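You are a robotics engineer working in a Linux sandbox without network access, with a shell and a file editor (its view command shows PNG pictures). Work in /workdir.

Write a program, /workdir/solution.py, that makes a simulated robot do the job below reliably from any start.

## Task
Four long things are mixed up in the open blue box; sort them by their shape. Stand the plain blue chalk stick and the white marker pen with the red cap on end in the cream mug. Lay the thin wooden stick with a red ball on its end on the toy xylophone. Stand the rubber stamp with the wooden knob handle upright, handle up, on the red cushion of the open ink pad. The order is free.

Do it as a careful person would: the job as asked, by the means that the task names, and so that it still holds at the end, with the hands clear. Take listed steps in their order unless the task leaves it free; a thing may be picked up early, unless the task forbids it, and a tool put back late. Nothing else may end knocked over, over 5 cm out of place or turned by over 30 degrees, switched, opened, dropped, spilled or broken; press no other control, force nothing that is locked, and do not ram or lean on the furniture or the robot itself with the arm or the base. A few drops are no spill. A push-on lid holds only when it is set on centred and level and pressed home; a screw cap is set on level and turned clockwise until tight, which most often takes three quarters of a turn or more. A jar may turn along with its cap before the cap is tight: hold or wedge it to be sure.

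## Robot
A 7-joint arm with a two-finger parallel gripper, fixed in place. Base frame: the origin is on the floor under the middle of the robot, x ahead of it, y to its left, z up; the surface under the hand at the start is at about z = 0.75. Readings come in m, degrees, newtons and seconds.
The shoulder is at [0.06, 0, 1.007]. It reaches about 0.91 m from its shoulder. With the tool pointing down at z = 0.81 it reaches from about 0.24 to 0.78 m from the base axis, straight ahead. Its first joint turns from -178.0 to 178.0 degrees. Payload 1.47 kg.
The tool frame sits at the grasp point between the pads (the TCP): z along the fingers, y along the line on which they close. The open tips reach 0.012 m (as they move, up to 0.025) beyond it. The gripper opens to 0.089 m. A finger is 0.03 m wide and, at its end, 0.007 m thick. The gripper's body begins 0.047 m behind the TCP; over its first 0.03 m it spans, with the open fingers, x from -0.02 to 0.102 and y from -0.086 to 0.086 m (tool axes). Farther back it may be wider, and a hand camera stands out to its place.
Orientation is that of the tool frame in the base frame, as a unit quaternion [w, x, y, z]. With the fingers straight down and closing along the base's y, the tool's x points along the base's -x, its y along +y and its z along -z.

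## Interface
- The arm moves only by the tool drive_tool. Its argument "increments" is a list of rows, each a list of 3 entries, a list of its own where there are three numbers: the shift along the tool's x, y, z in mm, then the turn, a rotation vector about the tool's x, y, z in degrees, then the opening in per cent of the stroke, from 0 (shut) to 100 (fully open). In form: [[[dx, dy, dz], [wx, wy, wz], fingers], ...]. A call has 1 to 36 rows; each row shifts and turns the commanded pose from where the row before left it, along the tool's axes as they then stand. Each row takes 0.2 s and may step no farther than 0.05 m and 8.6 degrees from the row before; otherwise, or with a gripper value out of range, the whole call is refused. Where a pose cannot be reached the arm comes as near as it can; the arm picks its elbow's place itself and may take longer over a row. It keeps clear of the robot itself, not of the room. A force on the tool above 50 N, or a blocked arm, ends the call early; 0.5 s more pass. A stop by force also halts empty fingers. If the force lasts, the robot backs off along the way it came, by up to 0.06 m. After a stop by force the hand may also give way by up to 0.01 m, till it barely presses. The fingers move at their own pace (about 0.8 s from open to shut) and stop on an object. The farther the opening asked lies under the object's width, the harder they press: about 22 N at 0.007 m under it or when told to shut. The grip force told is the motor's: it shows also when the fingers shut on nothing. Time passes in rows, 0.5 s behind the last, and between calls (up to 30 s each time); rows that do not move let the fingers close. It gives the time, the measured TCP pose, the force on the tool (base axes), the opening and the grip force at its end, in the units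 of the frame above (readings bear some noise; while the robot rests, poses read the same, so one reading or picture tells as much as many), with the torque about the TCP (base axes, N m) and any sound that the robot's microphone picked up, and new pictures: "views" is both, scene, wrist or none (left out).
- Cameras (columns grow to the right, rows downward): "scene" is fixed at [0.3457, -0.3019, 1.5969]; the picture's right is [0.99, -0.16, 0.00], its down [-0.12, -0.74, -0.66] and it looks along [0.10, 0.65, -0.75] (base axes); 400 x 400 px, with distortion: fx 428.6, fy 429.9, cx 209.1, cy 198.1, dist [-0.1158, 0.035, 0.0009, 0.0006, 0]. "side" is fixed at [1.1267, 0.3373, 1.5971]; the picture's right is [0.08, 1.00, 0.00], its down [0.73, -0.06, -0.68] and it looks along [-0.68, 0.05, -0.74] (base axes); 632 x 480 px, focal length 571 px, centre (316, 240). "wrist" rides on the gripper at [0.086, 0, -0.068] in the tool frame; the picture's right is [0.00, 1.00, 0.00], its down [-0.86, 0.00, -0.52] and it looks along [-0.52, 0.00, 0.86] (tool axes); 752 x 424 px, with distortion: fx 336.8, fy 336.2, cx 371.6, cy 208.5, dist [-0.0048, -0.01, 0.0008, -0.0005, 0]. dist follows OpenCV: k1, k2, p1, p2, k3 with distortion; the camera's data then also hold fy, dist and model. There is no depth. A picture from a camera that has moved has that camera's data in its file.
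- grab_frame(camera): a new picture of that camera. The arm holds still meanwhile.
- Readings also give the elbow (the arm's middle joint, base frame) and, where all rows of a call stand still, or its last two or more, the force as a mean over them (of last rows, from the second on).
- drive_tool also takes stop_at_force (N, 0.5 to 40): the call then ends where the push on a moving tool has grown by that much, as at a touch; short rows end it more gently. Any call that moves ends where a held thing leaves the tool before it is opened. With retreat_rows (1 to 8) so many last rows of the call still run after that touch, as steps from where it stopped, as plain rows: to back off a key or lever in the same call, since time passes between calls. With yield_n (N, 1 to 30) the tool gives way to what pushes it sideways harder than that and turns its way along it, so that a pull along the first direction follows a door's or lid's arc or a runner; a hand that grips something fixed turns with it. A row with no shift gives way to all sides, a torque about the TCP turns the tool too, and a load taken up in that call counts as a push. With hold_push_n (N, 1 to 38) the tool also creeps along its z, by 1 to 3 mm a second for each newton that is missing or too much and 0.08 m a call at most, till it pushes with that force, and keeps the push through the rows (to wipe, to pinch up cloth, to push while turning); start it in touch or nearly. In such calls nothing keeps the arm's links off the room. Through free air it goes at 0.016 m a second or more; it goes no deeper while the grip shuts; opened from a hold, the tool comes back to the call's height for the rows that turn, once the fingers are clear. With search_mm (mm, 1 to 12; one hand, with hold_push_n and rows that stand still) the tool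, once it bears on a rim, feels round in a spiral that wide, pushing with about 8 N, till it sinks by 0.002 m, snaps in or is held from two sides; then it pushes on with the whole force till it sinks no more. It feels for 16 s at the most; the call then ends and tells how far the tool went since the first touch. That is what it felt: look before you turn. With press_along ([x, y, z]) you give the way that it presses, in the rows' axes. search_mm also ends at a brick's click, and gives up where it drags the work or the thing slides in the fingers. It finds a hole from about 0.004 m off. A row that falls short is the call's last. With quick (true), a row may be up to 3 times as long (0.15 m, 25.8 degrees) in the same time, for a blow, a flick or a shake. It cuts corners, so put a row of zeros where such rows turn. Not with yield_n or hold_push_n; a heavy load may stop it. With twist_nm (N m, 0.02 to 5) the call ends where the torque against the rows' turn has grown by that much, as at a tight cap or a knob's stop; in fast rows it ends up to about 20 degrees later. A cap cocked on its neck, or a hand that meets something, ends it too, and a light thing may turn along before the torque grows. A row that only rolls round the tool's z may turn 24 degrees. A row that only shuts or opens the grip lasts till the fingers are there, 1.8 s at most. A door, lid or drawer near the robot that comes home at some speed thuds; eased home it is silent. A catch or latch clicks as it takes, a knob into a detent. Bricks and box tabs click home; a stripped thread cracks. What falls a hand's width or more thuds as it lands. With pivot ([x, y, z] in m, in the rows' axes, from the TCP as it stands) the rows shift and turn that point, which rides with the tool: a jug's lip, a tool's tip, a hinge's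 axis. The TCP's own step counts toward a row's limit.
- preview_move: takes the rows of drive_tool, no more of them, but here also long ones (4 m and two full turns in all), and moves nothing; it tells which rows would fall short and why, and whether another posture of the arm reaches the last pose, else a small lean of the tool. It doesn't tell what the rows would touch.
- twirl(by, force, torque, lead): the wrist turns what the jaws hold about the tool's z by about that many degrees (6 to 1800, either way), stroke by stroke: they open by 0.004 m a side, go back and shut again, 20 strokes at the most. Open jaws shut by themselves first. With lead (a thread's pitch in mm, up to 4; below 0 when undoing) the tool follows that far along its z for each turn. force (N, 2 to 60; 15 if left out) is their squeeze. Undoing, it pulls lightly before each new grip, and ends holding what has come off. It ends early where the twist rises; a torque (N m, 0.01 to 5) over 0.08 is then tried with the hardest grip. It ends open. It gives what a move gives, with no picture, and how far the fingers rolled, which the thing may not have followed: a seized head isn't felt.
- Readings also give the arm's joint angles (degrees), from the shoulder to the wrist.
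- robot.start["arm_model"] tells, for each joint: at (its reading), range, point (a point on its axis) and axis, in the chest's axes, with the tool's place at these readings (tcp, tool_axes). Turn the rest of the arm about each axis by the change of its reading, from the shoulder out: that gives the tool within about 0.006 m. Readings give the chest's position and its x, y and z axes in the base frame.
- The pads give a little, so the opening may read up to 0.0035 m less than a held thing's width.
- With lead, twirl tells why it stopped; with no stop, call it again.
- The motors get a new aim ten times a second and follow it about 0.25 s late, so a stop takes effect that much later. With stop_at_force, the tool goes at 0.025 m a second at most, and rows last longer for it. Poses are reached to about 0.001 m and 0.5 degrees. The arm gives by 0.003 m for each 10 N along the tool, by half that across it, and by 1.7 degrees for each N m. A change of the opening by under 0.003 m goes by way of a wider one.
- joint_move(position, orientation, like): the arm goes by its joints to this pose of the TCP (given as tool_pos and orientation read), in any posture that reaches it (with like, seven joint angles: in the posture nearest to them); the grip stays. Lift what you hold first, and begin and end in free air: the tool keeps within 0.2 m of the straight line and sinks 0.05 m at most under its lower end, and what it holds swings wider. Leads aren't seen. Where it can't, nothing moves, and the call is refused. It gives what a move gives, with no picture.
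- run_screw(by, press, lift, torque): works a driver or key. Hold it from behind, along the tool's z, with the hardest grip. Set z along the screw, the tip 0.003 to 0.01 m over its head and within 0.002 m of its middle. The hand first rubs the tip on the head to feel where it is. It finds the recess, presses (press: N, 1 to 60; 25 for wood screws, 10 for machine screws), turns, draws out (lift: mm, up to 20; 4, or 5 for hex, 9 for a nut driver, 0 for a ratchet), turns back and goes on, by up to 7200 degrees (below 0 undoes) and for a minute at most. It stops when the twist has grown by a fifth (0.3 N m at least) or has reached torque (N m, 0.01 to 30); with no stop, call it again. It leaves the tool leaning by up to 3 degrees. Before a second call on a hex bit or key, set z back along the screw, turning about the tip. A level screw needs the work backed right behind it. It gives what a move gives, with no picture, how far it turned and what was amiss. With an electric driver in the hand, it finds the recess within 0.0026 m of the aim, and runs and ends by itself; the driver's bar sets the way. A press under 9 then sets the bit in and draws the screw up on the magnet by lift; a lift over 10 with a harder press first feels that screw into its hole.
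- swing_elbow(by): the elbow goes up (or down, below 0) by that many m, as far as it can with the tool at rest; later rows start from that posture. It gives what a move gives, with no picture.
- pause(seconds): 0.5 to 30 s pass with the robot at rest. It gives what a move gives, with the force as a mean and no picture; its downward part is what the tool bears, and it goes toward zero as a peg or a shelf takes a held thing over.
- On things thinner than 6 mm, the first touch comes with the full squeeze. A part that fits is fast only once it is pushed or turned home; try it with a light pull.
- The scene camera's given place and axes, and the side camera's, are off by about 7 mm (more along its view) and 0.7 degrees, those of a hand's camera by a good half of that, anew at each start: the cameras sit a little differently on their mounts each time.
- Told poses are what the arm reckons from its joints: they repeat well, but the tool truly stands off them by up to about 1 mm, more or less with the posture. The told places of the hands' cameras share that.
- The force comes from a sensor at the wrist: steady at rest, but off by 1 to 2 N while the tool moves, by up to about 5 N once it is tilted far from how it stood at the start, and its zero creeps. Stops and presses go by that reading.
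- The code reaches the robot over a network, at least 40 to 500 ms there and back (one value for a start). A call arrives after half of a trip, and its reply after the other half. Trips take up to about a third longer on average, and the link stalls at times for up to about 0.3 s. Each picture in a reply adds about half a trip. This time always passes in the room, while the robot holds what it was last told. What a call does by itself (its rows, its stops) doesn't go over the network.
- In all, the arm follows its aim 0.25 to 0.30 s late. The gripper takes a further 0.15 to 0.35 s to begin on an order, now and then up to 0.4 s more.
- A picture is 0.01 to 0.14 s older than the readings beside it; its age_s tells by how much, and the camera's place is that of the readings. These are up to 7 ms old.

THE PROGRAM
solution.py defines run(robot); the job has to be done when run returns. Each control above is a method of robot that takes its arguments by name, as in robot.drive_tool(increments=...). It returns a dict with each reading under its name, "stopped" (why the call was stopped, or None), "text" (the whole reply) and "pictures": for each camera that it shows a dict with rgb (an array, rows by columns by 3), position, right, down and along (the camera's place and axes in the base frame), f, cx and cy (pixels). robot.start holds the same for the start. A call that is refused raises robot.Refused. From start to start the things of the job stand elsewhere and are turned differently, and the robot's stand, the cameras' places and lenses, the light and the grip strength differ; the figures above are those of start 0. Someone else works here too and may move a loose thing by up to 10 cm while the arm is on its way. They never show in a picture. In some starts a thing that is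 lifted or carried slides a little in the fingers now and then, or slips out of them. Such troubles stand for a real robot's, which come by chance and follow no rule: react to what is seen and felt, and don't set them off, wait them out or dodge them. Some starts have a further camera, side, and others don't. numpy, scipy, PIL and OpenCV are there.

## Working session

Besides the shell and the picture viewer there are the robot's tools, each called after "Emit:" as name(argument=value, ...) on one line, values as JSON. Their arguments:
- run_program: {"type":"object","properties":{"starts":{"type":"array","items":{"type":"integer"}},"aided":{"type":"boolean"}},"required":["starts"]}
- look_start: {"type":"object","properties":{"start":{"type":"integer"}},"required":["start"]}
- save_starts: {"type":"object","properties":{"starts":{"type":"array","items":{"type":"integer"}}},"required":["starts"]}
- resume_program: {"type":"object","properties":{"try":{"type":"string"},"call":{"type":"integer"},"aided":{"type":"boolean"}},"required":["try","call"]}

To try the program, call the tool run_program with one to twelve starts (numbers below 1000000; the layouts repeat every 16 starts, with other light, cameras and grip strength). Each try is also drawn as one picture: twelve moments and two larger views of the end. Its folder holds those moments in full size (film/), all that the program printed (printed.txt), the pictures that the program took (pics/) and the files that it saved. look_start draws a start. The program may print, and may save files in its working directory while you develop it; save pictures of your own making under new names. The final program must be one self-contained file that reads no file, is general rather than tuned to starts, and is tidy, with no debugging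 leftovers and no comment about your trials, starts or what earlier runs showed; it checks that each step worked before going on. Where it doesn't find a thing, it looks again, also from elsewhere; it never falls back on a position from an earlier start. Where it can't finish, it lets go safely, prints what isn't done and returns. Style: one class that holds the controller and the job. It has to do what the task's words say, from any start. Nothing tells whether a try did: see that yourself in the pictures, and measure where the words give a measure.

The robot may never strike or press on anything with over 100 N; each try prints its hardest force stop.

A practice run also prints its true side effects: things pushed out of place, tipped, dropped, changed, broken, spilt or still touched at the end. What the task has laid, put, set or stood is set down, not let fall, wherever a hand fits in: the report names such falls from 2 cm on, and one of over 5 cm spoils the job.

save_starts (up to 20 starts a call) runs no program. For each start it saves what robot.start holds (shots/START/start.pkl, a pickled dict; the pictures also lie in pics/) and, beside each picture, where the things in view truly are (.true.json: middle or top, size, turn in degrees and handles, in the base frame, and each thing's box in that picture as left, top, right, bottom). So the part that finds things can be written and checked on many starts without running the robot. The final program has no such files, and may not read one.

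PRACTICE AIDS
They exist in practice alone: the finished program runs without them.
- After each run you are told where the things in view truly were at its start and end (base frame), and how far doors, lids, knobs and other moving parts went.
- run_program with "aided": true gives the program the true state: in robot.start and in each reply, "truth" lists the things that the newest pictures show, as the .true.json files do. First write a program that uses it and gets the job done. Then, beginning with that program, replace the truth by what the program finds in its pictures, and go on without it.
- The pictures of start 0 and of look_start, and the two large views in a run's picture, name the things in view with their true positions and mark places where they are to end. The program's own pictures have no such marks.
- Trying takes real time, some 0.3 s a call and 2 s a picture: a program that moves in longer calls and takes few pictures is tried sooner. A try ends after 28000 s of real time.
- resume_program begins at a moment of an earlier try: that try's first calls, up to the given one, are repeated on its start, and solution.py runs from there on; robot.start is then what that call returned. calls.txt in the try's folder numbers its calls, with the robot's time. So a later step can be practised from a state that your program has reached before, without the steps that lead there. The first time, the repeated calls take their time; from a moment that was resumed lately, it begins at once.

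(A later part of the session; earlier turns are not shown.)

```bash
cd /workdir; sed -n 1,420p solution.py
```

```text
"""Sorts four long things out of a blue box: chalk and marker into the mug, the mallet onto
the xylophone, the stamp onto the ink pad.

Each thing has a simple shape model, which is fitted to the pictures of the hand's camera.
A planner picks a hold that serves both to take a thing and to set it down; where there is
none, the thing is laid down and taken anew, or first drawn out into the open. Every step is
checked by sight or touch, and the job ends once a whole round finds all four in their places.
"""
from contextlib import contextmanager, suppress
from functools import lru_cache
from itertools import product
from types import SimpleNamespace

import cv2
import numpy as np
from scipy.spatial import ConvexHull
from scipy.spatial.transform import Rotation

# ---------------------------------------------------------------- geometry
# Lengths are in metres, angles in degrees, poses are 4 x 4 matrices.

UP = np.array([0.0, 0.0, 1.0])


def shift(x=0.0, y=0.0, z=0.0):
    pose = np.tile(np.eye(4), np.broadcast(x, y, z).shape + (1, 1))
    pose[..., 0, 3], pose[..., 1, 3], pose[..., 2, 3] = x, y, z
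    return pose


def turn(axis, angle):
    angle = np.radians(angle)
    i, j = {"x": (1, 2), "y": (2, 0), "z": (0, 1)}[axis]
    pose = np.tile(np.eye(4), np.shape(angle) + (1, 1))
    pose[..., i, i] = pose[..., j, j] = np.cos(angle)
    pose[..., j, i], pose[..., i, j] = np.sin(angle), -np.sin(angle)
    return pose


def twist(step):
    """The pose of a shift step[:3] with a rotation vector step[3:] (radians)."""
    pose = shift(*step[:3])
    pose[:3, :3] = Rotation.from_rotvec(step[3:]).as_matrix()
    return pose


def invert(pose):
    return np.linalg.inv(pose)


def carry(pose, points):
    """Points (n x 3) given in the frame of one or many poses, in the outer frame."""
    return points @ np.swapaxes(pose[..., :3, :3], -1, -2) + pose[..., None, :3, 3]


def turning(start, end):
    """The rotation vector (radians, in the first pose's axes) from one pose to another."""
    return Rotation.from_matrix(np.swapaxes(start[..., :3, :3], -1, -2) @ end[..., :3, :3]).as_rotvec()


def apart(start, end):
    """The distance and the angle between poses."""
    return (np.linalg.norm(end[..., :3, 3] - start[..., :3, 3], axis=-1),
            np.degrees(np.linalg.norm(turning(start, end), axis=-1)))


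def heading(vector):
    return np.degrees(np.arctan2(vector[..., 1], vector[..., 0]))


def wrap(angle):
    return (angle + 180.0) % 360.0 - 180.0


def cuboid(x, y, z):
    """The corners of a block, given its range along each axis."""
    return np.array([[a, b, c] for a in x for b in y for c in z], float)


def lathe(*rings, sides=24):
    """Points of a round body about z, given as (height, radius) rings."""
    angle = np.linspace(0, 2 * np.pi, sides, endpoint=False)
    return np.concatenate([np.c_[r * np.cos(angle), r * np.sin(angle), np.full(sides, z)]
                           for z, r in rings])


def ball(z, radius, height=None):
    angle = np.linspace(0, np.pi, 11)
    return lathe(*zip(z + (height or radius) * np.cos(angle), radius * np.sin(angle)), sides=20)


def rounded(x, y, corner, *heights):
    """Points of an upright prism of half sides x and y with rounded edges."""
    ring = lathe((0, corner), sides=16) @ turn("z", 11.25)[:3, :3]
    ring[:, :2] += np.sign(ring[:, :2]) * [x - corner, y - corner]
    return np.concatenate([ring + z * UP for z in heights])


def pebble(half, radius):
    """Points of a block standing on z = 0, with all its edges rounded."""
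    points = ball(0, radius)
    return points + np.sign(points.round(9)) * (np.array(half) - radius) + half[2] * UP


def over(polygon, points, margin=0.0):
    """Whether points lie over a convex body, as seen from above."""
    sides = ConvexHull(polygon[:, :2]).equations
    return (points[..., :2] @ sides[:, :2].T + sides[:, 2] < margin).all(-1)


def skin(bodies, spacing):
    """Points all over the faces of convex bodies, their edges and corners above all."""
    kept = []
    for body in bodies:
        points = []
        for triangle in body[ConvexHull(body).simplices]:
            steps = int(2 * np.ptp(triangle, axis=0).max() / spacing) + 1
            i, j = np.tril_indices(steps + 1)
            points.append(np.c_[steps - i, i - j, j] @ triangle / steps)
        points = np.concatenate(points)
        points = points[np.argsort(-np.abs((points - body.mean(0)) / np.ptp(body, axis=0)).sum(1))]
        kept.append(points[np.unique(np.round(points / spacing), axis=0, return_index=True)[1]])
    return np.concatenate(kept)


# ------------------------------------------------------------------ things

TABLE = 0.75
BAR_COLOURS = ("orange", "amber", "yellow", "lime", "green", "cyan", "azure", "violet")

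# Each colour: hue (middle, tolerance), saturation range, brightness range (the table is 1).
COLOURS = {
    "navy": ((220, 22), (0.42, 2), (0.08, 2)),
    "chalk": ((202, 21), (0.1, 0.5), (0.6, 2)),
    "shaded chalk": ((204, 22), (0.1, 0.62), (0.12, 2)),
    "red": ((0, 16), (0.42, 2), (0.12, 2)),
    "white": (None, (-1, 0.24), (0.4, 2)),
    "bare": (None, (-1, 0.13), (0.4, 2)),
    "beech": ((35, 18), (0.15, 0.45), (0.25, 2)),
    "oak": ((29, 14), (0.25, 0.72), (0.1, 2)),
    "cream": ((43, 16), (0.06, 0.6), (0.1, 2)),
    "hollow": ((42, 14), (0.13, 0.6), (0.06, 0.85)),
    "black": (None, (-1, 0.55), (-1, 0.4)),
    "orange": ((26, 8), (0.3, 2), (0.65, 2)),
    "amber": ((35, 8), (0.3, 2), (0.65, 2)),
    "yellow": ((51, 10), (0.3, 2), (0.65, 2)),
    "lime": ((76, 16), (0.13, 2), (0.65, 2)),
    "green": ((150, 25), (0.15, 2), (0.65, 2)),
    "cyan": ((198, 10), (0.18, 0.55), (0.65, 2)),
    "azure": ((213, 10), (0.2, 0.6), (0.65, 2)),
    "violet": ((230, 10), (0.15, 0.5), (0.65, 2)),
}


def part(colour, points, solid=True, normal=None):
    """A convex piece of one colour. Solid ones hide each other; one with a normal is a face."""
    blend = np.random.default_rng(0).dirichlet(np.full(len(points), 1.5 / len(points)), 200)
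    inside = 0.85 * blend @ points + 0.15 * points.mean(0)
    probes = [inside[0]]
    while len(probes) < 12:
        apart = np.linalg.norm(inside[:, None] - probes, axis=2).min(1)
        probes.append(inside[apart.argmax()])
    return SimpleNamespace(colour=colour, points=points, solid=solid, normal=normal, probes=np.array(probes),
                           width=np.median(np.ptp(points, axis=0)))


def faces(colour, points):
    """The six faces of a block with rounded edges."""
    return [part(colour, points[points @ normal > (points @ normal).max() - 0.0018], normal=normal)
            for normal in np.r_[np.eye(3), -np.eye(3)]]


def lit(parts, pose, shade):
    """The parts in the light: no faces that don't look up, and nothing wholly below the level shade."""
    return [piece for piece in parts if (piece.normal is None or pose[2, :3] @ piece.normal > 0.6)
            and (piece.points @ pose[2, :3]).max() + pose[2, 3] > shade]


def resting(points, pose):
    """A pose raised or lowered till the lowest of its points is at z = 0."""
    return shift(z=-carry(pose, points)[:, 2].min()) @ pose


def thing(name, parts, bodies=None, rests=(np.eye(4),), leans=(), turns=360, rolls=False):
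    """A rigid thing: the parts that are seen, the easiest to spot first, the bodies that take up
    room, and the ways in which it may rest or lean. It looks the same after turns degrees."""
    bodies = bodies or [piece.points for piece in parts]
    points = np.concatenate(bodies)
    return SimpleNamespace(name=name, parts=parts, bodies=bodies, points=points, turns=turns, rolls=rolls,
                           length=points[:, 2].max(), middle=(points.min(0) + points.max(0)) / 2,
                           rests=[resting(points, rest) for rest in rests],
                           leans=[resting(points, lean) for lean in leans])


def plate(x, y, *heights):
    return cuboid(x, (-y, y), heights)


# The four long things have their z along their length and their foot at z = 0.
CHALK_BODY = pebble((0.0098, 0.0152, 0.048), 0.004)
CHALK = thing("chalk", faces("chalk", CHALK_BODY) + [part("shaded chalk", CHALK_BODY, solid=False)], [CHALK_BODY],
              rests=(np.eye(4), turn("y", 90), turn("y", 90) @ turn("z", 90)), turns=180,
              leans=[turn(axis, angle) for axis in "xy" for angle in (25, -25, 50, -50, 72, -72)])
MARKER = thing("marker", [part("red", lathe((0.0875, 0.009), (0.131, 0.009), (0.135, 0.007))),
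                          part("white", lathe((0.0075, 0.0085), (0.086, 0.0085))),
                          part("red", lathe((0, 0.008), (0.0075, 0.0083)))],
               rests=turn("y", (90, 0, 180)), rolls=True,
               leans=turn("y", (14, 28, 45, 60, 75, 105, 120, 135, 152, 166)))
MALLET = thing("mallet", [part("red", ball(0.1605, 0.0105)),
                          part("beech", lathe((0, 0.004), (0.151, 0.004), sides=12))],
               rests=turn("y", (87.7,)), rolls=True, leans=turn("y", (25, 45, 60, 75, 105, 120, 135, 155)))
STAMP_PARTS = [part("oak", ball(0.062, 0.016)),
               part("oak", rounded(0.03, 0.0148, 0.003, 0.006, 0.02)),
               part("oak", lathe((0.021, 0.007), (0.05, 0.008), sides=12))]
STAMP = thing("stamp", STAMP_PARTS,
              [rounded(0.029, 0.014, 0.002, 0, 0.006)] + [piece.points for piece in STAMP_PARTS],
              rests=(np.eye(4), turn("y", 90) @ turn("z", 90), turn("y", 108)),
              leans=[turn(axis, angle) for axis in "xy" for angle in (20, 45, 70, 120)])

# The four holders stand on the table. Each has two bodies: its outside, and the surface it offers.
BOX_OUTSIDE = plate((-0.1365, 0.1365), 0.0865, 0, 0.097)
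BOX = thing("blue box", [part("navy", BOX_OUTSIDE)],
            [BOX_OUTSIDE, plate((-0.1335, 0.1335), 0.0835, 0.004)], turns=180)
MUG_OUTSIDE = lathe((0, 0.034), (0.01, 0.0395), (0.095, 0.0395), sides=36)
MUG = thing("mug", [part("hollow", lathe((0.095, 0.036), sides=36), solid=False), part("cream", MUG_OUTSIDE)],
            [MUG_OUTSIDE, lathe((0.007, 0.036), sides=36)], turns=1)
PAD = thing("ink pad", [part("red", plate((-0.05, 0.05), 0.031, 0.014), solid=False)]
            + [part("black", cuboid((-0.055, 0.055), (side * 0.0315, side * 0.036), (0.015,)), solid=False)
               for side in (1, -1)],
            [plate((-0.055, 0.055), 0.036, 0, 0.016), plate((-0.048, 0.048), 0.029, 0.014)], turns=180)
XYLOPHONE = thing("xylophone", [
    part(BAR_COLOURS[i], plate(0.02155 * i + np.array([-0.0906, -0.0734]), 0.039 - 0.0007 * i, 0.04), solid=False)
    for i in (4, 0, 1, 2, 3, 5, 6, 7)], [plate((-0.097, 0.097), 0.04, 0, 0.04), plate((-0.091, 0.078), 0.036, 0.04)])

HOLDERS = (BOX, MUG, PAD, XYLOPHONE)
LONG_THINGS = (CHALK, STAMP, MALLET, MARKER)
HOMES = {"chalk": MUG, "stamp": PAD, "mallet": XYLOPHONE, "marker": MUG}


def surface_height(holder):
    """How high a holder's surface lies above the table."""
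    return holder.bodies[1][0, 2]

# ------------------------------------------------------------------ vision

# How freely a fitted pose may shift along x, y, z and turn about them.
ON_A_LEVEL = (0.01, 0.01, 0, 0, 0, 10)
WITHOUT_TURNING = (0.01, 0.01, 0, 0, 0, 0.2)
NOT_AT_ALL = (0, 0, 0, 0, 0, 0)
ANY_WAY = (0.01, 0.01, 0.005, 8, 8, 10)
FAST_IN_THE_FINGERS = (0.0002, 0.001, 0.0002, 0.5, 0.1, 0.5)
LOOSE_IN_THE_FINGERS = (0.001, 0.001, 0.001, 0.5, 2, 0.5)
MAP_CELLS = np.arange(-1.1, 1.1, 0.01)


def table_white(rgb, previous=None):
    """The colour of the bare table in a picture, which stands for white."""
    pixels = rgb[::4, ::4].reshape(-1, 3).astype(np.float32) + 1
    white = np.float32([215, 205, 190]) if previous is None else previous
    for spread in (0.2, 0.08, 0.05) if previous is None else (0.07,):
        level = pixels / white
        plain = (level.min(1) > (1 - spread) * level.max(1)) & (level.max(1) > 0.7)
        sound = plain & (pixels.max(1) < 250)
        if previous is None and sound.mean() > 0.01:
            bright = pixels[sound, 1] >= np.median(pixels[sound, 1])
            white = np.median(pixels[sound][bright], axis=0)
        if plain.mean() > 0.05:
            white = white * np.percentile(pixels[plain, 1], 60) / white[1]
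    return white.astype(np.float32)


def told_pose(picture):
    """The camera's pose as the robot tells it."""
    pose = shift(*picture["position"])
    pose[:3, :3] = Rotation.from_matrix(np.c_[picture["right"], picture["down"], picture["along"]]).as_matrix()
    return pose


def make_view(picture, white, pose):
    """A picture made white-balanced and free of distortion, with its camera."""
    focal = np.array([picture["f"], picture.get("fy", picture["f"])])
    centre = np.array([picture["cx"], picture["cy"]])
    matrix = np.array([[focal[0], 0, centre[0]], [0, focal[1], centre[1]], [0, 0, 1]])
    height, width = picture["rgb"].shape[:2]
    maps = cv2.initUndistortRectifyMap(matrix, np.array(picture.get("dist", np.zeros(5)), float),
                                       None, matrix, (width, height), cv2.CV_32FC1)
    image = np.minimum(picture["rgb"].astype(np.float32) / white, 255 / white.max())
    image = cv2.remap(image, *maps, cv2.INTER_LINEAR, borderMode=cv2.BORDER_REPLICATE)
    image = cv2.GaussianBlur(image, (0, 0), 0.6)
    clear = np.zeros((height, width), np.float32)
    clear[3:-3, 3:-3] = 1
    return SimpleNamespace(image=image, hsv=cv2.cvtColor(image, cv2.COLOR_RGB2HSV), pose=pose,
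                           focal=focal, centre=centre, clear=clear, shade=0.0, colours={}, blobs={})


def colour_map(view, colour):
    """How well each pixel matches a named colour, from 0 to 1."""
    if colour not in view.colours:
        hue, *limits = COLOURS[colour]
        match = np.ones(view.clear.shape, np.float32)
        if hue:
            match *= np.clip((hue[1] - np.abs(wrap(view.hsv[..., 0] - hue[0]))) / 8 + 0.5, 0, 1)
        for channel, (low, high), soft in zip((1, 2), limits, (0.06, 0.1)):
            level = view.hsv[..., channel]
            match *= np.clip(np.minimum(level - low, high - level) / soft + 0.5, 0, 1)
        view.colours[colour] = match
    return view.colours[colour]


def project(view, points):
    local = (points - view.pose[:3, 3]) @ view.pose[:3, :3]
    return local[..., :2] / np.maximum(local[..., 2:], 1e-3) * view.focal + view.centre


def on_level(view, pixels, height):
    """Where the lines of sight through pixels meet a level plane."""
    rays = np.c_[(pixels - view.centre) / view.focal, np.ones(len(pixels))] @ view.pose[:3, :3].T
    eye = view.pose[:3, 3]
    return eye + rays * ((height - eye[2]) / np.minimum(rays[:, 2:], -1e-3))


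def sample(image, pixels):
    """The image between its pixels; zero outside it."""
    flat = np.clip(pixels.reshape(-1, 2), -10, 1e4).astype(np.float32)
    grid = np.resize(flat, (len(flat) // 1024 + 1, 1024, 2))
    values = cv2.remap(image, grid, None, cv2.INTER_LINEAR)
    return values.reshape(-1, *image.shape[2:])[:len(flat)].reshape(pixels.shape[:-1] + image.shape[2:])


def silhouette(view, bodies, margin):
    """The pixels of convex bodies (arrays of points), widened by a margin."""
    mask = np.zeros(view.clear.shape, np.float32)
    for points in bodies:
        depth = (points - view.pose[:3, 3]) @ view.pose[:3, 2] - 0.015
        ahead = depth > 0
        if ahead.any():
            share = depth[ahead, None] / (depth[ahead, None] - depth[~ahead])
            cuts = points[ahead, None] + share[..., None] * (points[~ahead] - points[ahead, None])
            hull = cv2.convexHull(project(view, np.r_[points[ahead], cuts.reshape(-1, 3)]).astype(np.int32))
            cv2.fillConvexPoly(mask, hull, 1)
            cv2.polylines(mask, [hull], True, 1, 2 * margin + 1)
    return mask


def masked(view, hidden=(), within=None, shade=0.0):
    """The same view without what some bodies hide, only within others if given, and dark below a level."""
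    clear = view.clear * (1 - silhouette(view, hidden, 2))
    if within is not None:
        clear *= silhouette(view, within, 2)
    return SimpleNamespace(**{**vars(view), "clear": clear, "shade": shade, "blobs": {}})


def outline(view, parts, pose):
    """For each part the visible points of its outline, with their outward normals."""
    parts = [piece for piece in lit(parts, pose, view.shade) if piece.normal is None or
             (carry(invert(pose), view.pose[None, :3, 3])[0] - piece.points[0]) @ piece.normal > 0.01]
    rings = []
    for piece in parts:
        points = carry(pose, piece.points)
        pixels = np.clip(project(view, points), -4000, 4000)
        order = cv2.convexHull(pixels.astype(np.float32), returnPoints=False)[:, 0]
        sides = np.roll(pixels[order], -1, 0) - pixels[order]
        lengths = np.linalg.norm(sides, axis=1) + 1e-9
        normals = np.c_[sides[:, 1], -sides[:, 0]] / lengths[:, None]
        rings.append((points[order], pixels[order], lengths, normals,
                      np.linalg.norm(points.mean(0) - view.pose[:3, 3])))
    for piece, (corners, _, lengths, normals, depth) in zip(parts, rings):
        ends = np.cumsum(lengths)
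        along = np.arange(1, ends[-1], max(2.0, ends[-1] / 240))
        side = np.searchsorted(ends, along)
        left = ((ends[side] - along) / lengths[side])[:, None]
        points = corners[side] * left + np.roll(corners, -1, 0)[side] * (1 - left)
        pixels = project(view, points)
        shown = sample(view.clear, pixels) > 0.99
        for other, (_, ring, _, outward, other_depth) in zip(parts, rings):
            if other is not piece and other.solid and piece.solid and (
                    other.colour == piece.colour or other_depth < depth):
                outside = (pixels @ outward.T - (ring * outward).sum(1)).max(1)
                shown &= outside > (1.5 if other.colour == piece.colour else -1.0)
        yield piece, points[shown], normals[side][shown]


def find_edges(view, parts, pose, reach):
    """Looks across the outline, reach pixels either way, for the true edges.

    Gives the outline's points, each one's distance to its edge in pixels, how that
    shrinks as the point moves in space, and how clear the edge is."""
    offsets = np.arange(-reach - 2, reach + 2.1, 0.5)
    found = [(np.zeros((0, 3)), np.zeros(0), np.zeros((0, 3)), np.zeros(0))]
    for piece, points, normals in outline(view, parts, pose):
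        if not len(points):
            continue
        pixels = project(view, points)
        lines = pixels[:, None] + offsets[:, None] * normals[:, None]
        colours, match = sample(view.image, lines), sample(colour_map(view, piece.colour), lines)
        contrast = np.linalg.norm(colours[:, 6:-2] - colours[:, 2:-6], axis=2)
        plain = np.clip(contrast / (np.linalg.norm(colours[:, 4:-4], axis=2) + 0.1) / 0.06, 0, 1)
        clarity = plain * match[:, :-8] * (1 - 0.7 * match[:, 8:]) * sample(view.clear, lines[:, 4:-4])
        near = offsets[4:-4]
        best = np.argmax(contrast * clarity * (1 - 0.5 * (near / reach) ** 2), axis=1)
        peak = contrast * (np.abs(near - near[best, None]) <= 1.5)
        peak = np.clip(peak - 0.7 * peak.max(1, keepdims=True), 0, None) + 1e-9
        depth = (points - view.pose[:3, 3]) @ view.pose[:3, 2]
        slope = np.c_[normals * view.focal, -(normals * (pixels - view.centre)).sum(1)]
        found.append((points, (peak * near).sum(1) / peak.sum(1),
                      slope / depth[:, None] @ view.pose[:3, :3].T,
                      clarity[np.arange(len(best)), best]))
    return [np.concatenate(column) for column in zip(*found)]


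def solve_robustly(slopes, gaps, weights, spread, moved, scale):
    """One least-squares step that ignores stray edges and heeds the expected spread."""
    step = np.zeros(len(spread))
    for _ in range(4):
        trust = weights / (1 + ((gaps - slopes @ step) / scale) ** 2) ** 2 * 0.1
        step = np.linalg.solve((slopes.T * trust) @ slopes + np.diag(spread ** -2.0),
                               (slopes.T * trust) @ gaps - moved * spread ** -2.0)
    return step
```

Emit:
run_program(starts=[305,307,308,310,311,312,313,314,315,317,318,319])

```text
start 305: the program ran to its end; ended at 534 s after 205 calls; force stops 0; side effects: none; picture: runs/032_start305/film.png
truly, at the start (base frame, m): chalk stick middle [0.535, 0.225, 0.802], turned -90.0 degrees; mug top [0.313, 0.221, 0.757], turned -40.0 degrees; rubber stamp middle [0.47, 0.215, 0.793], turned -90.0 degrees; ink pad top [0.371, 0.696, 0.764], turned -81.0 degrees; marker pen middle [0.5, 0.3, 0.763], turned 0.0 degrees; xylophone mallet middle [0.5, 0.372, 0.765], turned -32.0 degrees; toy xylophone middle [0.74, 0.318, 0.771], turned 84.0 degrees; nail polish bottle cap middle [0.631, -0.217, 0.795], turned -90.0 degrees; nail polish bottle cap middle [0.601, -0.268, 0.795], turned -90.0 degrees; nail polish bottle cap middle [0.577, -0.289, 0.795], turned -90.0 degrees; nail polish bottle cap middle [0.625, -0.247, 0.795], turned -90.0 degrees; rice cake bag middle [0.436, -0.289, 0.764], turned -167.0 degrees; nail polish bottle cap middle [0.673, -0.205, 0.795], turned -90.0 degrees; nail polish bottle cap middle [0.658, -0.232, 0.795], turned -90.0 degrees; nail polish bottle middle [0.631, -0.217, 0.786], turned -90.0 degrees; rice cake bag middle [0.502, -0.34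, 0.791], turned 179.0 degrees
truly, at the end (base frame, m): chalk stick middle [0.319, 0.217, 0.805], turned -29.0 degrees; rubber stamp middle [0.378, 0.696, 0.803], turned 98.0 degrees; ink pad top [0.371, 0.697, 0.764], turned -81.0 degrees; marker pen middle [0.296, 0.233, 0.824], turned -80.0 degrees; xylophone mallet middle [0.744, 0.316, 0.802], turned 174.0 degrees; toy xylophone middle [0.74, 0.318, 0.771], turned 84.0 degrees; mug middle [0.327, 0.209, 0.797], turned -39.0 degrees; gift box middle [0.5, 0.3, 0.798], turned -90.0 degrees; song book middle [0.661, 0.02, 0.756], turned -102.0 degrees
truly, parts that move: rear wheels turns from 0 (shut) to 360 (open) degrees: -0 at the start, -0 to -0 on the way, -0 at the end; front wheels turns from 0 (shut) to 360 (open) degrees: -0 at the start, -0 to -0 on the way, -0 at the end
all four things are in their places

start 307: the program ran to its end; ended at 1259 s after 568 calls; force stops 0; side effects: none; picture: runs/032_start307/film.png
truly, at the start (base frame, m): chalk stick middle [0.537, -0.219, 0.802], turned -135.0 degrees; mug top [0.318, -0.099, 0.757], turned -56.0 degrees; rubber stamp middle [0.484, -0.18, 0.793], turned -135.0 degrees; ink pad top [0.825, 0.325, 0.764], turned -175.0 degrees; marker pen middle [0.566, -0.141, 0.763], turned -45.0 degrees; xylophone mallet middle [0.617, -0.091, 0.765], turned -77.0 degrees; toy xylophone middle [0.683, -0.287, 0.771], turned 115.0 degrees; mug middle [0.328, -0.114, 0.797], turned -56.0 degrees; gift box middle [0.566, -0.141, 0.798], turned -135.0 degrees
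truly, at the end (base frame, m): chalk stick middle [0.319, -0.094, 0.805], turned -119.0 degrees; rubber stamp middle [0.826, 0.325, 0.803], turned 20.0 degrees; ink pad top [0.825, 0.325, 0.764], turned -175.0 degrees; marker pen middle [0.315, -0.12, 0.824], turned 70.0 degrees; xylophone mallet middle [0.689, -0.284, 0.801], turned 24.0 degrees; toy xylophone middle [0.683, -0.287, 0.771], turned 115.0 degrees; mug middle [0.328, -0.114, 0.797], turned -56.0 degrees; gift box middle [0.566, -0.141, 0.798], turned -135.0 degrees; song book middle [0.482, -0.453, 0.756], turned -147.0 degrees; rice cake bag middle [0.104, -0.512, 0.764], turned 148.0 degrees
truly, parts that move: rear wheels turns from 0 (shut) to 360 (open) degrees: -0 at the start, -0 to -0 on the way, -0 at the end; front wheels turns from 0 (shut) to 360 (open) degrees: -0 at the start, -0 to -0 on the way, -0 at the end; kitchen scale tare button slides from 0 (shut) to 2 (open) mm: -0 at the start, -0 to -0 on the way, -0 at the end
the blue box is not to be seen
setback: nothing can be sorted without the box
the blue box is not to be seen
setback: nothing can be sorted without the box
the blue box is not to be seen
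setback: nothing can be sorted without the box
the blue box is not to be seen
setback: nothing can be sorted without the box
setback: the marker has moved
all four things are in their places

start 308: the program ran to its end; ended at 613 s after 282 calls; force stops 0; side effects: none; picture: runs/032_start308/film.png
truly, at the start (base frame, m): chalk stick middle [0.535, 0.225, 0.802], turned -90.0 degrees; mug top [0.354, -0.068, 0.757], turned 176.0 degrees; rubber stamp middle [0.47, 0.215, 0.793], turned -90.0 degrees; ink pad top [0.349, 0.677, 0.764], turned 77.0 degrees; marker pen middle [0.5, 0.3, 0.763], turned 0.0 degrees; xylophone mallet middle [0.5, 0.372, 0.765], turned -32.0 degrees; toy xylophone middle [0.671, 0.234, 0.771], turned 170.0 degrees
truly, at the end (base frame, m): chalk stick middle [0.357, -0.064, 0.805], turned -143.0 degrees; mug top [0.354, -0.068, 0.757], turned 176.0 degrees; rubber stamp middle [0.349, 0.677, 0.803], turned 77.0 degrees; ink pad top [0.35, 0.677, 0.764], turned 77.0 degrees; marker pen middle [0.339, -0.087, 0.824], turned -78.0 degrees; xylophone mallet middle [0.674, 0.241, 0.801], turned 81.0 degrees; toy xylophone middle [0.671, 0.234, 0.771], turned 170.0 degrees; mug middle [0.336, -0.067, 0.797], turned 176.0 degrees; rice cake bag middle [0.436, -0.289, 0.764], turned -167.0 degrees; rice cake bag middle [0.502, -0.34, 0.791], turned 179.0 degrees; rice cake bag middle [0.38, -0.439, 0.783], turned -134.0 degrees; nail polish bottle cap middle [0.577, -0.289, 0.795], turned -90.0 degrees; nail polish bottle cap middle [0.601, -0.268, 0.795], turned -90.0 degrees; nail polish bottle middle [0.577, -0.289, 0.786], turned -90.0 degrees; nail polish bottle cap middle [0.631, -0.217, 0.795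], turned -90.0 degrees; nail polish bottle cap middle [0.625, -0.247, 0.795], turned -90.0 degrees
truly, parts that move: rear wheels turns from 0 (shut) to 360 (open) degrees: -0 at the start, -0 to -0 on the way, -0 at the end; front wheels turns from 0 (shut) to 360 (open) degrees: -0 at the start, -0 to -0 on the way, -0 at the end
setback: the mallet has slipped out
setback: the marker has slipped out
all four things are in their places

start 310: the program ran to its end; ended at 484 s after 230 calls; force stops 0; side effects: none; picture: runs/032_start310/film.png
truly, at the start (base frame, m): chalk stick middle [0.485, -0.475, 0.802], turned -90.0 degrees; rubber stamp middle [0.42, -0.485, 0.793], turned -90.0 degrees; ink pad top [0.375, 0.127, 0.764], turned -144.0 degrees; marker pen middle [0.45, -0.4, 0.763], turned 0.0 degrees; xylophone mallet middle [0.45, -0.328, 0.765], turned -32.0 degrees; toy xylophone middle [0.701, -0.372, 0.771], turned 175.0 degrees
truly, at the end (base frame, m): chalk stick middle [0.34, -0.605, 0.805], turned 155.0 degrees; rubber stamp middle [0.374, 0.127, 0.803], turned -144.0 degrees; ink pad top [0.375, 0.127, 0.764], turned -144.0 degrees; marker pen middle [0.36, -0.616, 0.824], turned -31.0 degrees; xylophone mallet middle [0.704, -0.366, 0.802], turned -95.0 degrees; toy xylophone middle [0.701, -0.372, 0.771], turned 175.0 degrees; mug middle [0.35, -0.624, 0.797], turned -75.0 degrees; gift box middle [0.45, -0.4, 0.798], turned -90.0 degrees; song book middle [0.611, -0.68, 0.756], turned -102.0 degrees
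truly, parts that move: rear wheels turns from 0 (shut) to 360 (open) degrees: -0 at the start, -0 to -0 on the way, -0 at the end; front wheels turns from 0 (shut) to 360 (open) degrees: -0 at the start, -0 to -0 on the way, -0 at the end; kitchen scale tare button slides from 0 (shut) to 2 (open) mm: -0 at the start, -0 to -0 on the way, -0 at the end
setback: the way planned for the marker no longer fits
all four things are in their places

start 311: the program ran to its end; ended at 1521 s after 618 calls; force stops 0; side effects: none; picture: runs/032_start311/film.png
truly, at the start (base frame, m): chalk stick middle [0.535, 0.225, 0.802], turned -90.0 degrees; mug top [0.296, -0.047, 0.757], turned -37.0 degrees; rubber stamp middle [0.47, 0.215, 0.793], turned -90.0 degrees; ink pad top [0.332, 0.387, 0.764], turned 10.0 degrees; marker pen middle [0.5, 0.3, 0.763], turned 0.0 degrees; xylophone mallet middle [0.5, 0.372, 0.765], turned -32.0 degrees; toy xylophone middle [0.734, 0.332, 0.771], turned 174.0 degrees; ink pad middle [0.326, 0.423, 0.758], turned 10.0 degrees; gift box middle [0.5, 0.3, 0.798], turned -90.0 degrees
truly, at the end (base frame, m): chalk stick middle [0.297, -0.053, 0.805], turned -95.0 degrees; rubber stamp middle [0.334, 0.386, 0.803], turned 8.0 degrees; ink pad top [0.332, 0.387, 0.764], turned 10.0 degrees; marker pen middle [0.302, -0.03, 0.824], turned -141.0 degrees; xylophone mallet middle [0.728, 0.338, 0.801], turned 83.0 degrees; toy xylophone middle [0.734, 0.332, 0.771], turned 174.0 degrees; mug middle [0.31, -0.058, 0.797], turned -37.0 degrees; rice cake bag middle [0.436, -0.289, 0.764], turned -167.0 degrees; rice cake bag middle [0.502, -0.34, 0.791], turned 179.0 degrees; rice cake bag middle [0.38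, -0.439, 0.783], turned -134.0 degrees; nail polish bottle cap middle [0.577, -0.289, 0.795], turned -90.0 degrees; bath crayon pack middle [0.332, -0.453, 0.759], turned -155.0 degrees; nail polish bottle cap middle [0.601, -0.268, 0.795], turned -90.0 degrees; nail polish bottle middle [0.577, -0.289, 0.786], turned -90.0 degrees; nail polish bottle cap middle [0.631, -0.217, 0.795], turned -90.0 degrees; nail polish bottle cap middle [0.625, -0.247, 0.795], turned -90.0 degrees
truly, parts that move: rear wheels turns from 0 (shut) to 360 (open) degrees: -0 at the start, -0 to -0 on the way, -0 at the end; front wheels turns from 0 (shut) to 360 (open) degrees: -0 at the start, -0 to -0 on the way, -0 at the end
the chalk is not to be seen
the chalk is not to be seen
the chalk is not to be seen
the chalk is not to be seen
not done: chalk

start 312: the program ran to its end; ended at 851 s after 362 calls; force stops 0; side effects: none; picture: runs/032_start312/film.png
truly, at the start (base frame, m): chalk stick middle [0.485, 0.225, 0.802], turned -90.0 degrees; mug top [0.233, 0.085, 0.757], turned 73.0 degrees; rubber stamp middle [0.42, 0.215, 0.793], turned -90.0 degrees; ink pad top [0.374, 0.609, 0.764], turned -112.0 degrees; marker pen middle [0.45, 0.3, 0.763], turned 0.0 degrees; xylophone mallet middle [0.45, 0.372, 0.765], turned -32.0 degrees; toy xylophone middle [0.641, 0.319, 0.771], turned 0.0 degrees; mug middle [0.238, 0.102, 0.797], turned 73.0 degrees; nail polish bottle cap middle [0.581, -0.217, 0.795], turned -90.0 degrees; song book middle [0.611, 0.02, 0.756], turned -102.0 degrees; nail polish bottle cap middle [0.575, -0.247, 0.795], turned -90.0 degrees; nail polish bottle cap middle [0.623, -0.205, 0.795], turned -90.0 degrees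; nail polish bottle cap middle [0.551, -0.268, 0.795], turned -90.0 degrees; nail polish bottle cap middle [0.527, -0.289, 0.795], turned -90.0 degrees; nail polish bottle cap middle [0.608, -0.232, 0.795], turned -90.0 degrees; nail polish bottle middle [0.581, -0.217, 0.786], turned -90.0 degrees
truly, at the end (base frame, m): chalk stick middle [0.239, 0.081, 0.805], turned -70.0 degrees; mug top [0.233, 0.085, 0.757], turned 73.0 degrees; rubber stamp middle [0.373, 0.608, 0.803], turned 67.0 degrees; ink pad top [0.374, 0.609, 0.764], turned -112.0 degrees; marker pen middle [0.228, 0.102, 0.824], turned 59.0 degrees; xylophone mallet middle [0.641, 0.312, 0.802], turned 88.0 degrees; toy xylophone middle [0.641, 0.319, 0.771], turned 0.0 degrees; mug middle [0.238, 0.102, 0.797], turned 73.0 degrees; rice cake bag middle [0.386, -0.289, 0.764], turned -167.0 degrees; gift box middle [0.45, 0.301, 0.798], turned -90.0 degrees; song book middle [0.611, 0.02, 0.756], turned -102.0 degrees; nail polish bottle cap middle [0.581, -0.217, 0.795], turned -90.0 degrees; nail polish bottle cap middle [0.551, -0.268, 0.795], turned -90.0 degrees; nail polish bottle cap middle [0.527, -0.289, 0.795], turned -90.0 degrees; nail polish bottle cap middle [0.575, -0.247, 0.795], turned -90.0 degrees; nail polish bottle middle [0.581, -0.217, 0.786], turned -90.0 degrees
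truly, parts that move: rear wheels turns from 0 (shut) to 360 (open) degrees: -0 at the start, -0 to -0 on the way, -0 at the end; front wheels turns from 0 (shut) to 360 (open) degrees: -0 at the start, -0 to -0 on the way, -0 at the end
setback: the marker has moved
all four things are in their places

start 313: the program ran to its end; ended at 551 s after 227 calls; force stops 0; side effects: none; picture: runs/032_start313/film.png
truly, at the start (base frame, m): chalk stick middle [0.535, 0.225, 0.802], turned -90.0 degrees; rubber stamp middle [0.47, 0.215, 0.793], turned -90.0 degrees; ink pad top [0.415, 0.627, 0.764], turned -108.0 degrees; marker pen middle [0.5, 0.3, 0.763], turned 0.0 degrees; xylophone mallet middle [0.5, 0.372, 0.765], turned -32.0 degrees; toy xylophone middle [0.748, 0.261, 0.771], turned -111.0 degrees; gift box middle [0.5, 0.3, 0.798], turned -90.0 degrees; mug middle [0.406, 0.038, 0.797], turned -83.0 degrees
truly, at the end (base frame, m): chalk stick middle [0.407, 0.051, 0.805], turned -70.0 degrees; rubber stamp middle [0.411, 0.626, 0.803], turned 75.0 degrees; ink pad top [0.415, 0.627, 0.764], turned -108.0 degrees; marker pen middle [0.395, 0.077, 0.824], turned -79.0 degrees; xylophone mallet middle [0.741, 0.264, 0.801], turned -21.0 degrees; toy xylophone middle [0.748, 0.261, 0.771], turned -111.0 degrees; mug middle [0.406, 0.038, 0.797], turned -83.0 degrees; song book middle [0.661, 0.02, 0.756], turned -102.0 degrees; nail polish bottle cap middle [0.631, -0.217, 0.795], turned -90.0 degrees; rice cake bag middle [0.436, -0.289, 0.764], turned -167.0 degrees; nail polish bottle middle [0.631, -0.217, 0.786], turned -90.0 degrees; nail polish bottle cap middle [0.673, -0.205, 0.795], turned -90.0 degrees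; gift box middle [0.5, 0.3, 0.798], turned -90.0 degrees; nail polish bottle middle [0.625, -0.247, 0.786], turned -90.0 degrees; rice cake bag middle [0.502, -0.34, 0.791], turned 179.0 degrees; nail polish bottle middle [0.673, -0.205, 0.786], turned -90.0 degrees
truly, parts that move: rear wheels turns from 0 (shut) to 360 (open) degrees: -0 at the start, -0 to -0 on the way, -0 at the end; front wheels turns from 0 (shut) to 360 (open) degrees: -0 at the start, -0 to -0 on the way, -0 at the end
setback: the mallet has slipped out
all four things are in their places

start 314: the program ran to its end; ended at 1132 s after 537 calls; force stops 0; side effects: none; picture: runs/032_start314/film.png
truly, at the start (base frame, m): chalk stick middle [0.485, 0.225, 0.802], turned -90.0 degrees; mug top [0.291, 0.088, 0.757], turned 165.0 degrees; rubber stamp middle [0.42, 0.215, 0.793], turned -90.0 degrees; ink pad top [0.397, 0.734, 0.764], turned 41.0 degrees; marker pen middle [0.45, 0.3, 0.763], turned 0.0 degrees; xylophone mallet middle [0.45, 0.372, 0.765], turned -32.0 degrees; toy xylophone middle [0.697, 0.229, 0.771], turned 127.0 degrees; gift box middle [0.45, 0.3, 0.798], turned -90.0 degrees; mug middle [0.274, 0.093, 0.797], turned 165.0 degrees
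truly, at the end (base frame, m): chalk stick middle [0.288, 0.093, 0.805], turned -77.0 degrees; rubber stamp middle [0.396, 0.733, 0.803], turned 55.0 degrees; ink pad top [0.397, 0.734, 0.764], turned 41.0 degrees; marker pen middle [0.298, 0.071, 0.824], turned 158.0 degrees; xylophone mallet middle [0.702, 0.232, 0.802], turned -142.0 degrees; toy xylophone middle [0.697, 0.229, 0.771], turned 127.0 degrees; mug middle [0.274, 0.093, 0.797], turned 165.0 degrees; rice cake bag middle [0.386, -0.289, 0.764], turned -167.0 degrees; nail polish bottle cap middle [0.581, -0.217, 0.795], turned -90.0 degrees; nail polish bottle cap middle [0.527, -0.289, 0.795], turned -90.0 degrees; nail polish bottle cap middle [0.551, -0.268, 0.795], turned -90.0 degrees; song book middle [0.611, 0.02, 0.756], turned -102.0 degrees; nail polish bottle cap middle [0.575, -0.247, 0.795], turned -90.0 degrees; nail polish bottle middle [0.581, -0.217, 0.786], turned -90.0 degrees; rice cake bag middle [0.452, -0.34, 0.791], turned 179.0 degrees; nail polish bottle middle [0.527, -0.289, 0.786], turned -90.0 degrees
truly, parts that move: rear wheels turns from 0 (shut) to 360 (open) degrees: -0 at the start, -0 to -0 on the way, -0 at the end; front wheels turns from 0 (shut) to 360 (open) degrees: -0 at the start, -0 to -0 on the way, -0 at the end; kitchen scale tare button slides from 0 (shut) to 2 (open) mm: -0 at the start, -0 to -0 on the way, -0 at the end
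the blue box is not to be seen
setback: nothing can be sorted without the box
the blue box is not to be seen
setback: nothing can be sorted without the box
the chalk is not to be seen
the chalk is not to be seen
not done: chalk

start 315: the program ran to its end; ended at 466 s after 218 calls; force stops 0; side effects: none; picture: runs/032_start315/film.png
truly, at the start (base frame, m): chalk stick middle [0.535, 0.225, 0.802], turned -90.0 degrees; mug top [0.317, -0.084, 0.757], turned -28.0 degrees; rubber stamp middle [0.47, 0.215, 0.793], turned -90.0 degrees; ink pad top [0.278, 0.734, 0.764], turned -91.0 degrees; marker pen middle [0.5, 0.3, 0.763], turned 0.0 degrees; xylophone mallet middle [0.5, 0.372, 0.765], turned -32.0 degrees; toy xylophone middle [0.735, 0.276, 0.771], turned -161.0 degrees; mug middle [0.333, -0.092, 0.797], turned -28.0 degrees; gift box middle [0.5, 0.3, 0.798], turned -90.0 degrees; song book middle [0.661, 0.02, 0.756], turned -102.0 degrees
truly, at the end (base frame, m): chalk stick middle [0.32, -0.079, 0.805], turned -117.0 degrees; mug top [0.317, -0.084, 0.757], turned -28.0 degrees; rubber stamp middle [0.278, 0.734, 0.803], turned 87.0 degrees; ink pad top [0.278, 0.734, 0.764], turned -91.0 degrees; marker pen middle [0.311, -0.102, 0.824], turned 88.0 degrees; xylophone mallet middle [0.729, 0.278, 0.801], turned 109.0 degrees; toy xylophone middle [0.735, 0.276, 0.771], turned -161.0 degrees; mug middle [0.333, -0.092, 0.797], turned -28.0 degrees; rice cake bag middle [0.436, -0.289, 0.764], turned -167.0 degrees; rice cake bag middle [0.502, -0.34, 0.791], turned 179.0 degrees; rice cake bag middle [0.38, -0.439, 0.783], turned -134.0 degrees; bath crayon pack middle [0.332, -0.453, 0.759], turned -155.0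 degrees; nail polish bottle cap middle [0.577, -0.289, 0.795], turned -90.0 degrees; nail polish bottle cap middle [0.601, -0.268, 0.795], turned -90.0 degrees; nail polish bottle middle [0.577, -0.289, 0.786], turned -90.0 degrees; nail polish bottle cap middle [0.625, -0.247, 0.795], turned -90.0 degrees
truly, parts that move: rear wheels turns from 0 (shut) to 360 (open) degrees: -0 at the start, -0 to -0 on the way, -0 at the end; front wheels turns from 0 (shut) to 360 (open) degrees: -0 at the start, -0 to -0 on the way, -0 at the end
all four things are in their places

start 317: the program ran to its end; ended at 790 s after 351 calls; force stops 0; side effects: none; picture: runs/032_start317/film.png
truly, at the start (base frame, m): chalk stick middle [0.485, 0.175, 0.802], turned -90.0 degrees; rubber stamp middle [0.42, 0.165, 0.793], turned -90.0 degrees; ink pad top [0.291, 0.584, 0.764], turned -45.0 degrees; marker pen middle [0.45, 0.25, 0.763], turned 0.0 degrees; xylophone mallet middle [0.45, 0.322, 0.765], turned -32.0 degrees; toy xylophone middle [0.702, 0.295, 0.771], turned 146.0 degrees; gift box middle [0.45, 0.25, 0.798], turned -90.0 degrees
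truly, at the end (base frame, m): chalk stick middle [0.334, -0.013, 0.805], turned -101.0 degrees; rubber stamp middle [0.29, 0.587, 0.803], turned -46.0 degrees; ink pad top [0.291, 0.584, 0.764], turned -45.0 degrees; marker pen middle [0.336, -0.04, 0.824], turned 137.0 degrees; xylophone mallet middle [0.705, 0.3, 0.801], turned 55.0 degrees; toy xylophone middle [0.702, 0.295, 0.771], turned 146.0 degrees; mug middle [0.35, -0.023, 0.797], turned -16.0 degrees; rice cake bag middle [0.386, -0.339, 0.764], turned -167.0 degrees; nail polish bottle cap middle [0.527, -0.339, 0.795], turned -90.0 degrees; rice cake bag middle [0.452, -0.39, 0.791], turned 179.0 degrees; nail polish bottle cap middle [0.551, -0.318, 0.795], turned -90.0 degrees; nail polish bottle cap middle [0.581, -0.267, 0.795], turned -90.0 degrees; nail polish bottle cap middle [0.575, -0.297, 0.795], turned -90.0 degrees; nail polish bottle middle [0.527, -0.339, 0.786], turned -90.0 degrees; nail polish bottle middle [0.551, -0.318, 0.786], turned -90.0 degrees; nail polish bottle middle [0.581, -0.267, 0.786], turned -90.0 degrees
truly, parts that move: rear wheels turns from 0 (shut) to 360 (open) degrees: -0 at the start, -0 to -0 on the way, -0 at the end; front wheels turns from 0 (shut) to 360 (open) degrees: -0 at the start, -0 to -0 on the way, -0 at the end
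the blue box is not to be seen
setback: nothing can be sorted without the box
the blue box is not to be seen
setback: nothing can be sorted without the box
all four things are in their places

start 318: the program ran to its end; ended at 498 s after 204 calls; force stops 0; side effects: none; picture: runs/032_start318/film.png
truly, at the start (base frame, m): chalk stick middle [0.485, 0.275, 0.802], turned -90.0 degrees; rubber stamp middle [0.42, 0.265, 0.793], turned -90.0 degrees; ink pad top [0.326, 0.802, 0.764], turned 70.0 degrees; marker pen middle [0.45, 0.35, 0.763], turned 0.0 degrees; xylophone mallet middle [0.45, 0.422, 0.765], turned -32.0 degrees; toy xylophone middle [0.7, 0.31, 0.771], turned 152.0 degrees; gift box middle [0.45, 0.35, 0.798], turned -90.0 degrees; mug middle [0.391, 0.084, 0.797], turned -78.0 degrees
truly, at the end (base frame, m): chalk stick middle [0.39, 0.096, 0.805], turned -61.0 degrees; rubber stamp middle [0.325, 0.803, 0.803], turned 85.0 degrees; ink pad top [0.326, 0.802, 0.764], turned 70.0 degrees; marker pen middle [0.373, 0.118, 0.824], turned -56.0 degrees; xylophone mallet middle [0.702, 0.313, 0.802], turned -118.0 degrees; toy xylophone middle [0.7, 0.31, 0.771], turned 152.0 degrees; mug middle [0.391, 0.084, 0.797], turned -78.0 degrees; song book middle [0.611, 0.07, 0.756], turned -102.0 degrees; nail polish bottle cap middle [0.581, -0.167, 0.795], turned -90.0 degrees; nail polish bottle cap middle [0.575, -0.197, 0.795], turned -90.0 degrees; nail polish bottle cap middle [0.551, -0.218, 0.795], turned -90.0 degrees; nail polish bottle cap middle [0.623, -0.155, 0.795], turned -90.0 degrees; nail polish bottle middle [0.581, -0.167, 0.786], turned -90.0 degrees; rice cake bag middle [0.386, -0.239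, 0.764], turned -167.0 degrees; nail polish bottle cap middle [0.527, -0.239, 0.795], turned -90.0 degrees; nail polish bottle cap middle [0.608, -0.182, 0.795], turned -90.0 degrees
truly, parts that move: rear wheels turns from 0 (shut) to 360 (open) degrees: -0 at the start, -0 to -0 on the way, -0 at the end; front wheels turns from 0 (shut) to 360 (open) degrees: -0 at the start, -0 to -0 on the way, -0 at the end; kitchen scale tare button slides from 0 (shut) to 2 (open) mm: -0 at the start, -0 to -0 on the way, -0 at the end
all four things are in their places

start 319: the program ran to its end; ended at 499 s after 228 calls; force stops 0; side effects: none; picture: runs/032_start319/film.png
truly, at the start (base frame, m): chalk stick middle [0.485, 0.225, 0.802], turned -90.0 degrees; mug top [0.252, 0.006, 0.757], turned 55.0 degrees; rubber stamp middle [0.42, 0.215, 0.793], turned -90.0 degrees; ink pad top [0.324, 0.665, 0.764], turned -41.0 degrees; marker pen middle [0.45, 0.3, 0.763], turned 0.0 degrees; xylophone mallet middle [0.45, 0.372, 0.765], turned -32.0 degrees; toy xylophone middle [0.703, 0.371, 0.771], turned -100.0 degrees; gift box middle [0.45, 0.3, 0.798], turned -90.0 degrees; mug middle [0.262, 0.021, 0.797], turned 55.0 degrees
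truly, at the end (base frame, m): chalk stick middle [0.255, 0.013, 0.805], turned -88.0 degrees; mug top [0.252, 0.006, 0.757], turned 55.0 degrees; rubber stamp middle [0.325, 0.664, 0.803], turned 138.0 degrees; ink pad top [0.324, 0.665, 0.764], turned -41.0 degrees; marker pen middle [0.259, -0.014, 0.824], turned 82.0 degrees; xylophone mallet middle [0.695, 0.371, 0.802], turned 169.0 degrees; toy xylophone middle [0.703, 0.371, 0.771], turned -100.0 degrees; mug middle [0.262, 0.021, 0.797], turned 55.0 degrees; rice cake bag middle [0.386, -0.289, 0.764], turned -167.0 degrees; rice cake bag middle [0.452, -0.34, 0.791], turned 179.0 degrees; nail polish bottle cap middle [0.527, -0.289, 0.795], turned -90.0 degrees; nail polish bottle cap middle [0.551, -0.268, 0.795], turned -90.0 degrees; nail polish bottle cap middle [0.581, -0.217, 0.795], turned -90.0 degrees; nail polish bottle middle [0.527, -0.289, 0.786], turned -90.0 degrees; nail polish bottle cap middle [0.575, -0.247, 0.795], turned -90.0 degrees; rice cake bag middle [0.33, -0.439, 0.783], turned -134.0 degrees
truly, parts that move: rear wheels turns from 0 (shut) to 360 (open) degrees: -0 at the start, -0 to -0 on the way, -0 at the end; front wheels turns from 0 (shut) to 360 (open) degrees: -0 at the start, -0 to -0 on the way, -0 at the end
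setback: the marker has moved
all four things are in their places
```

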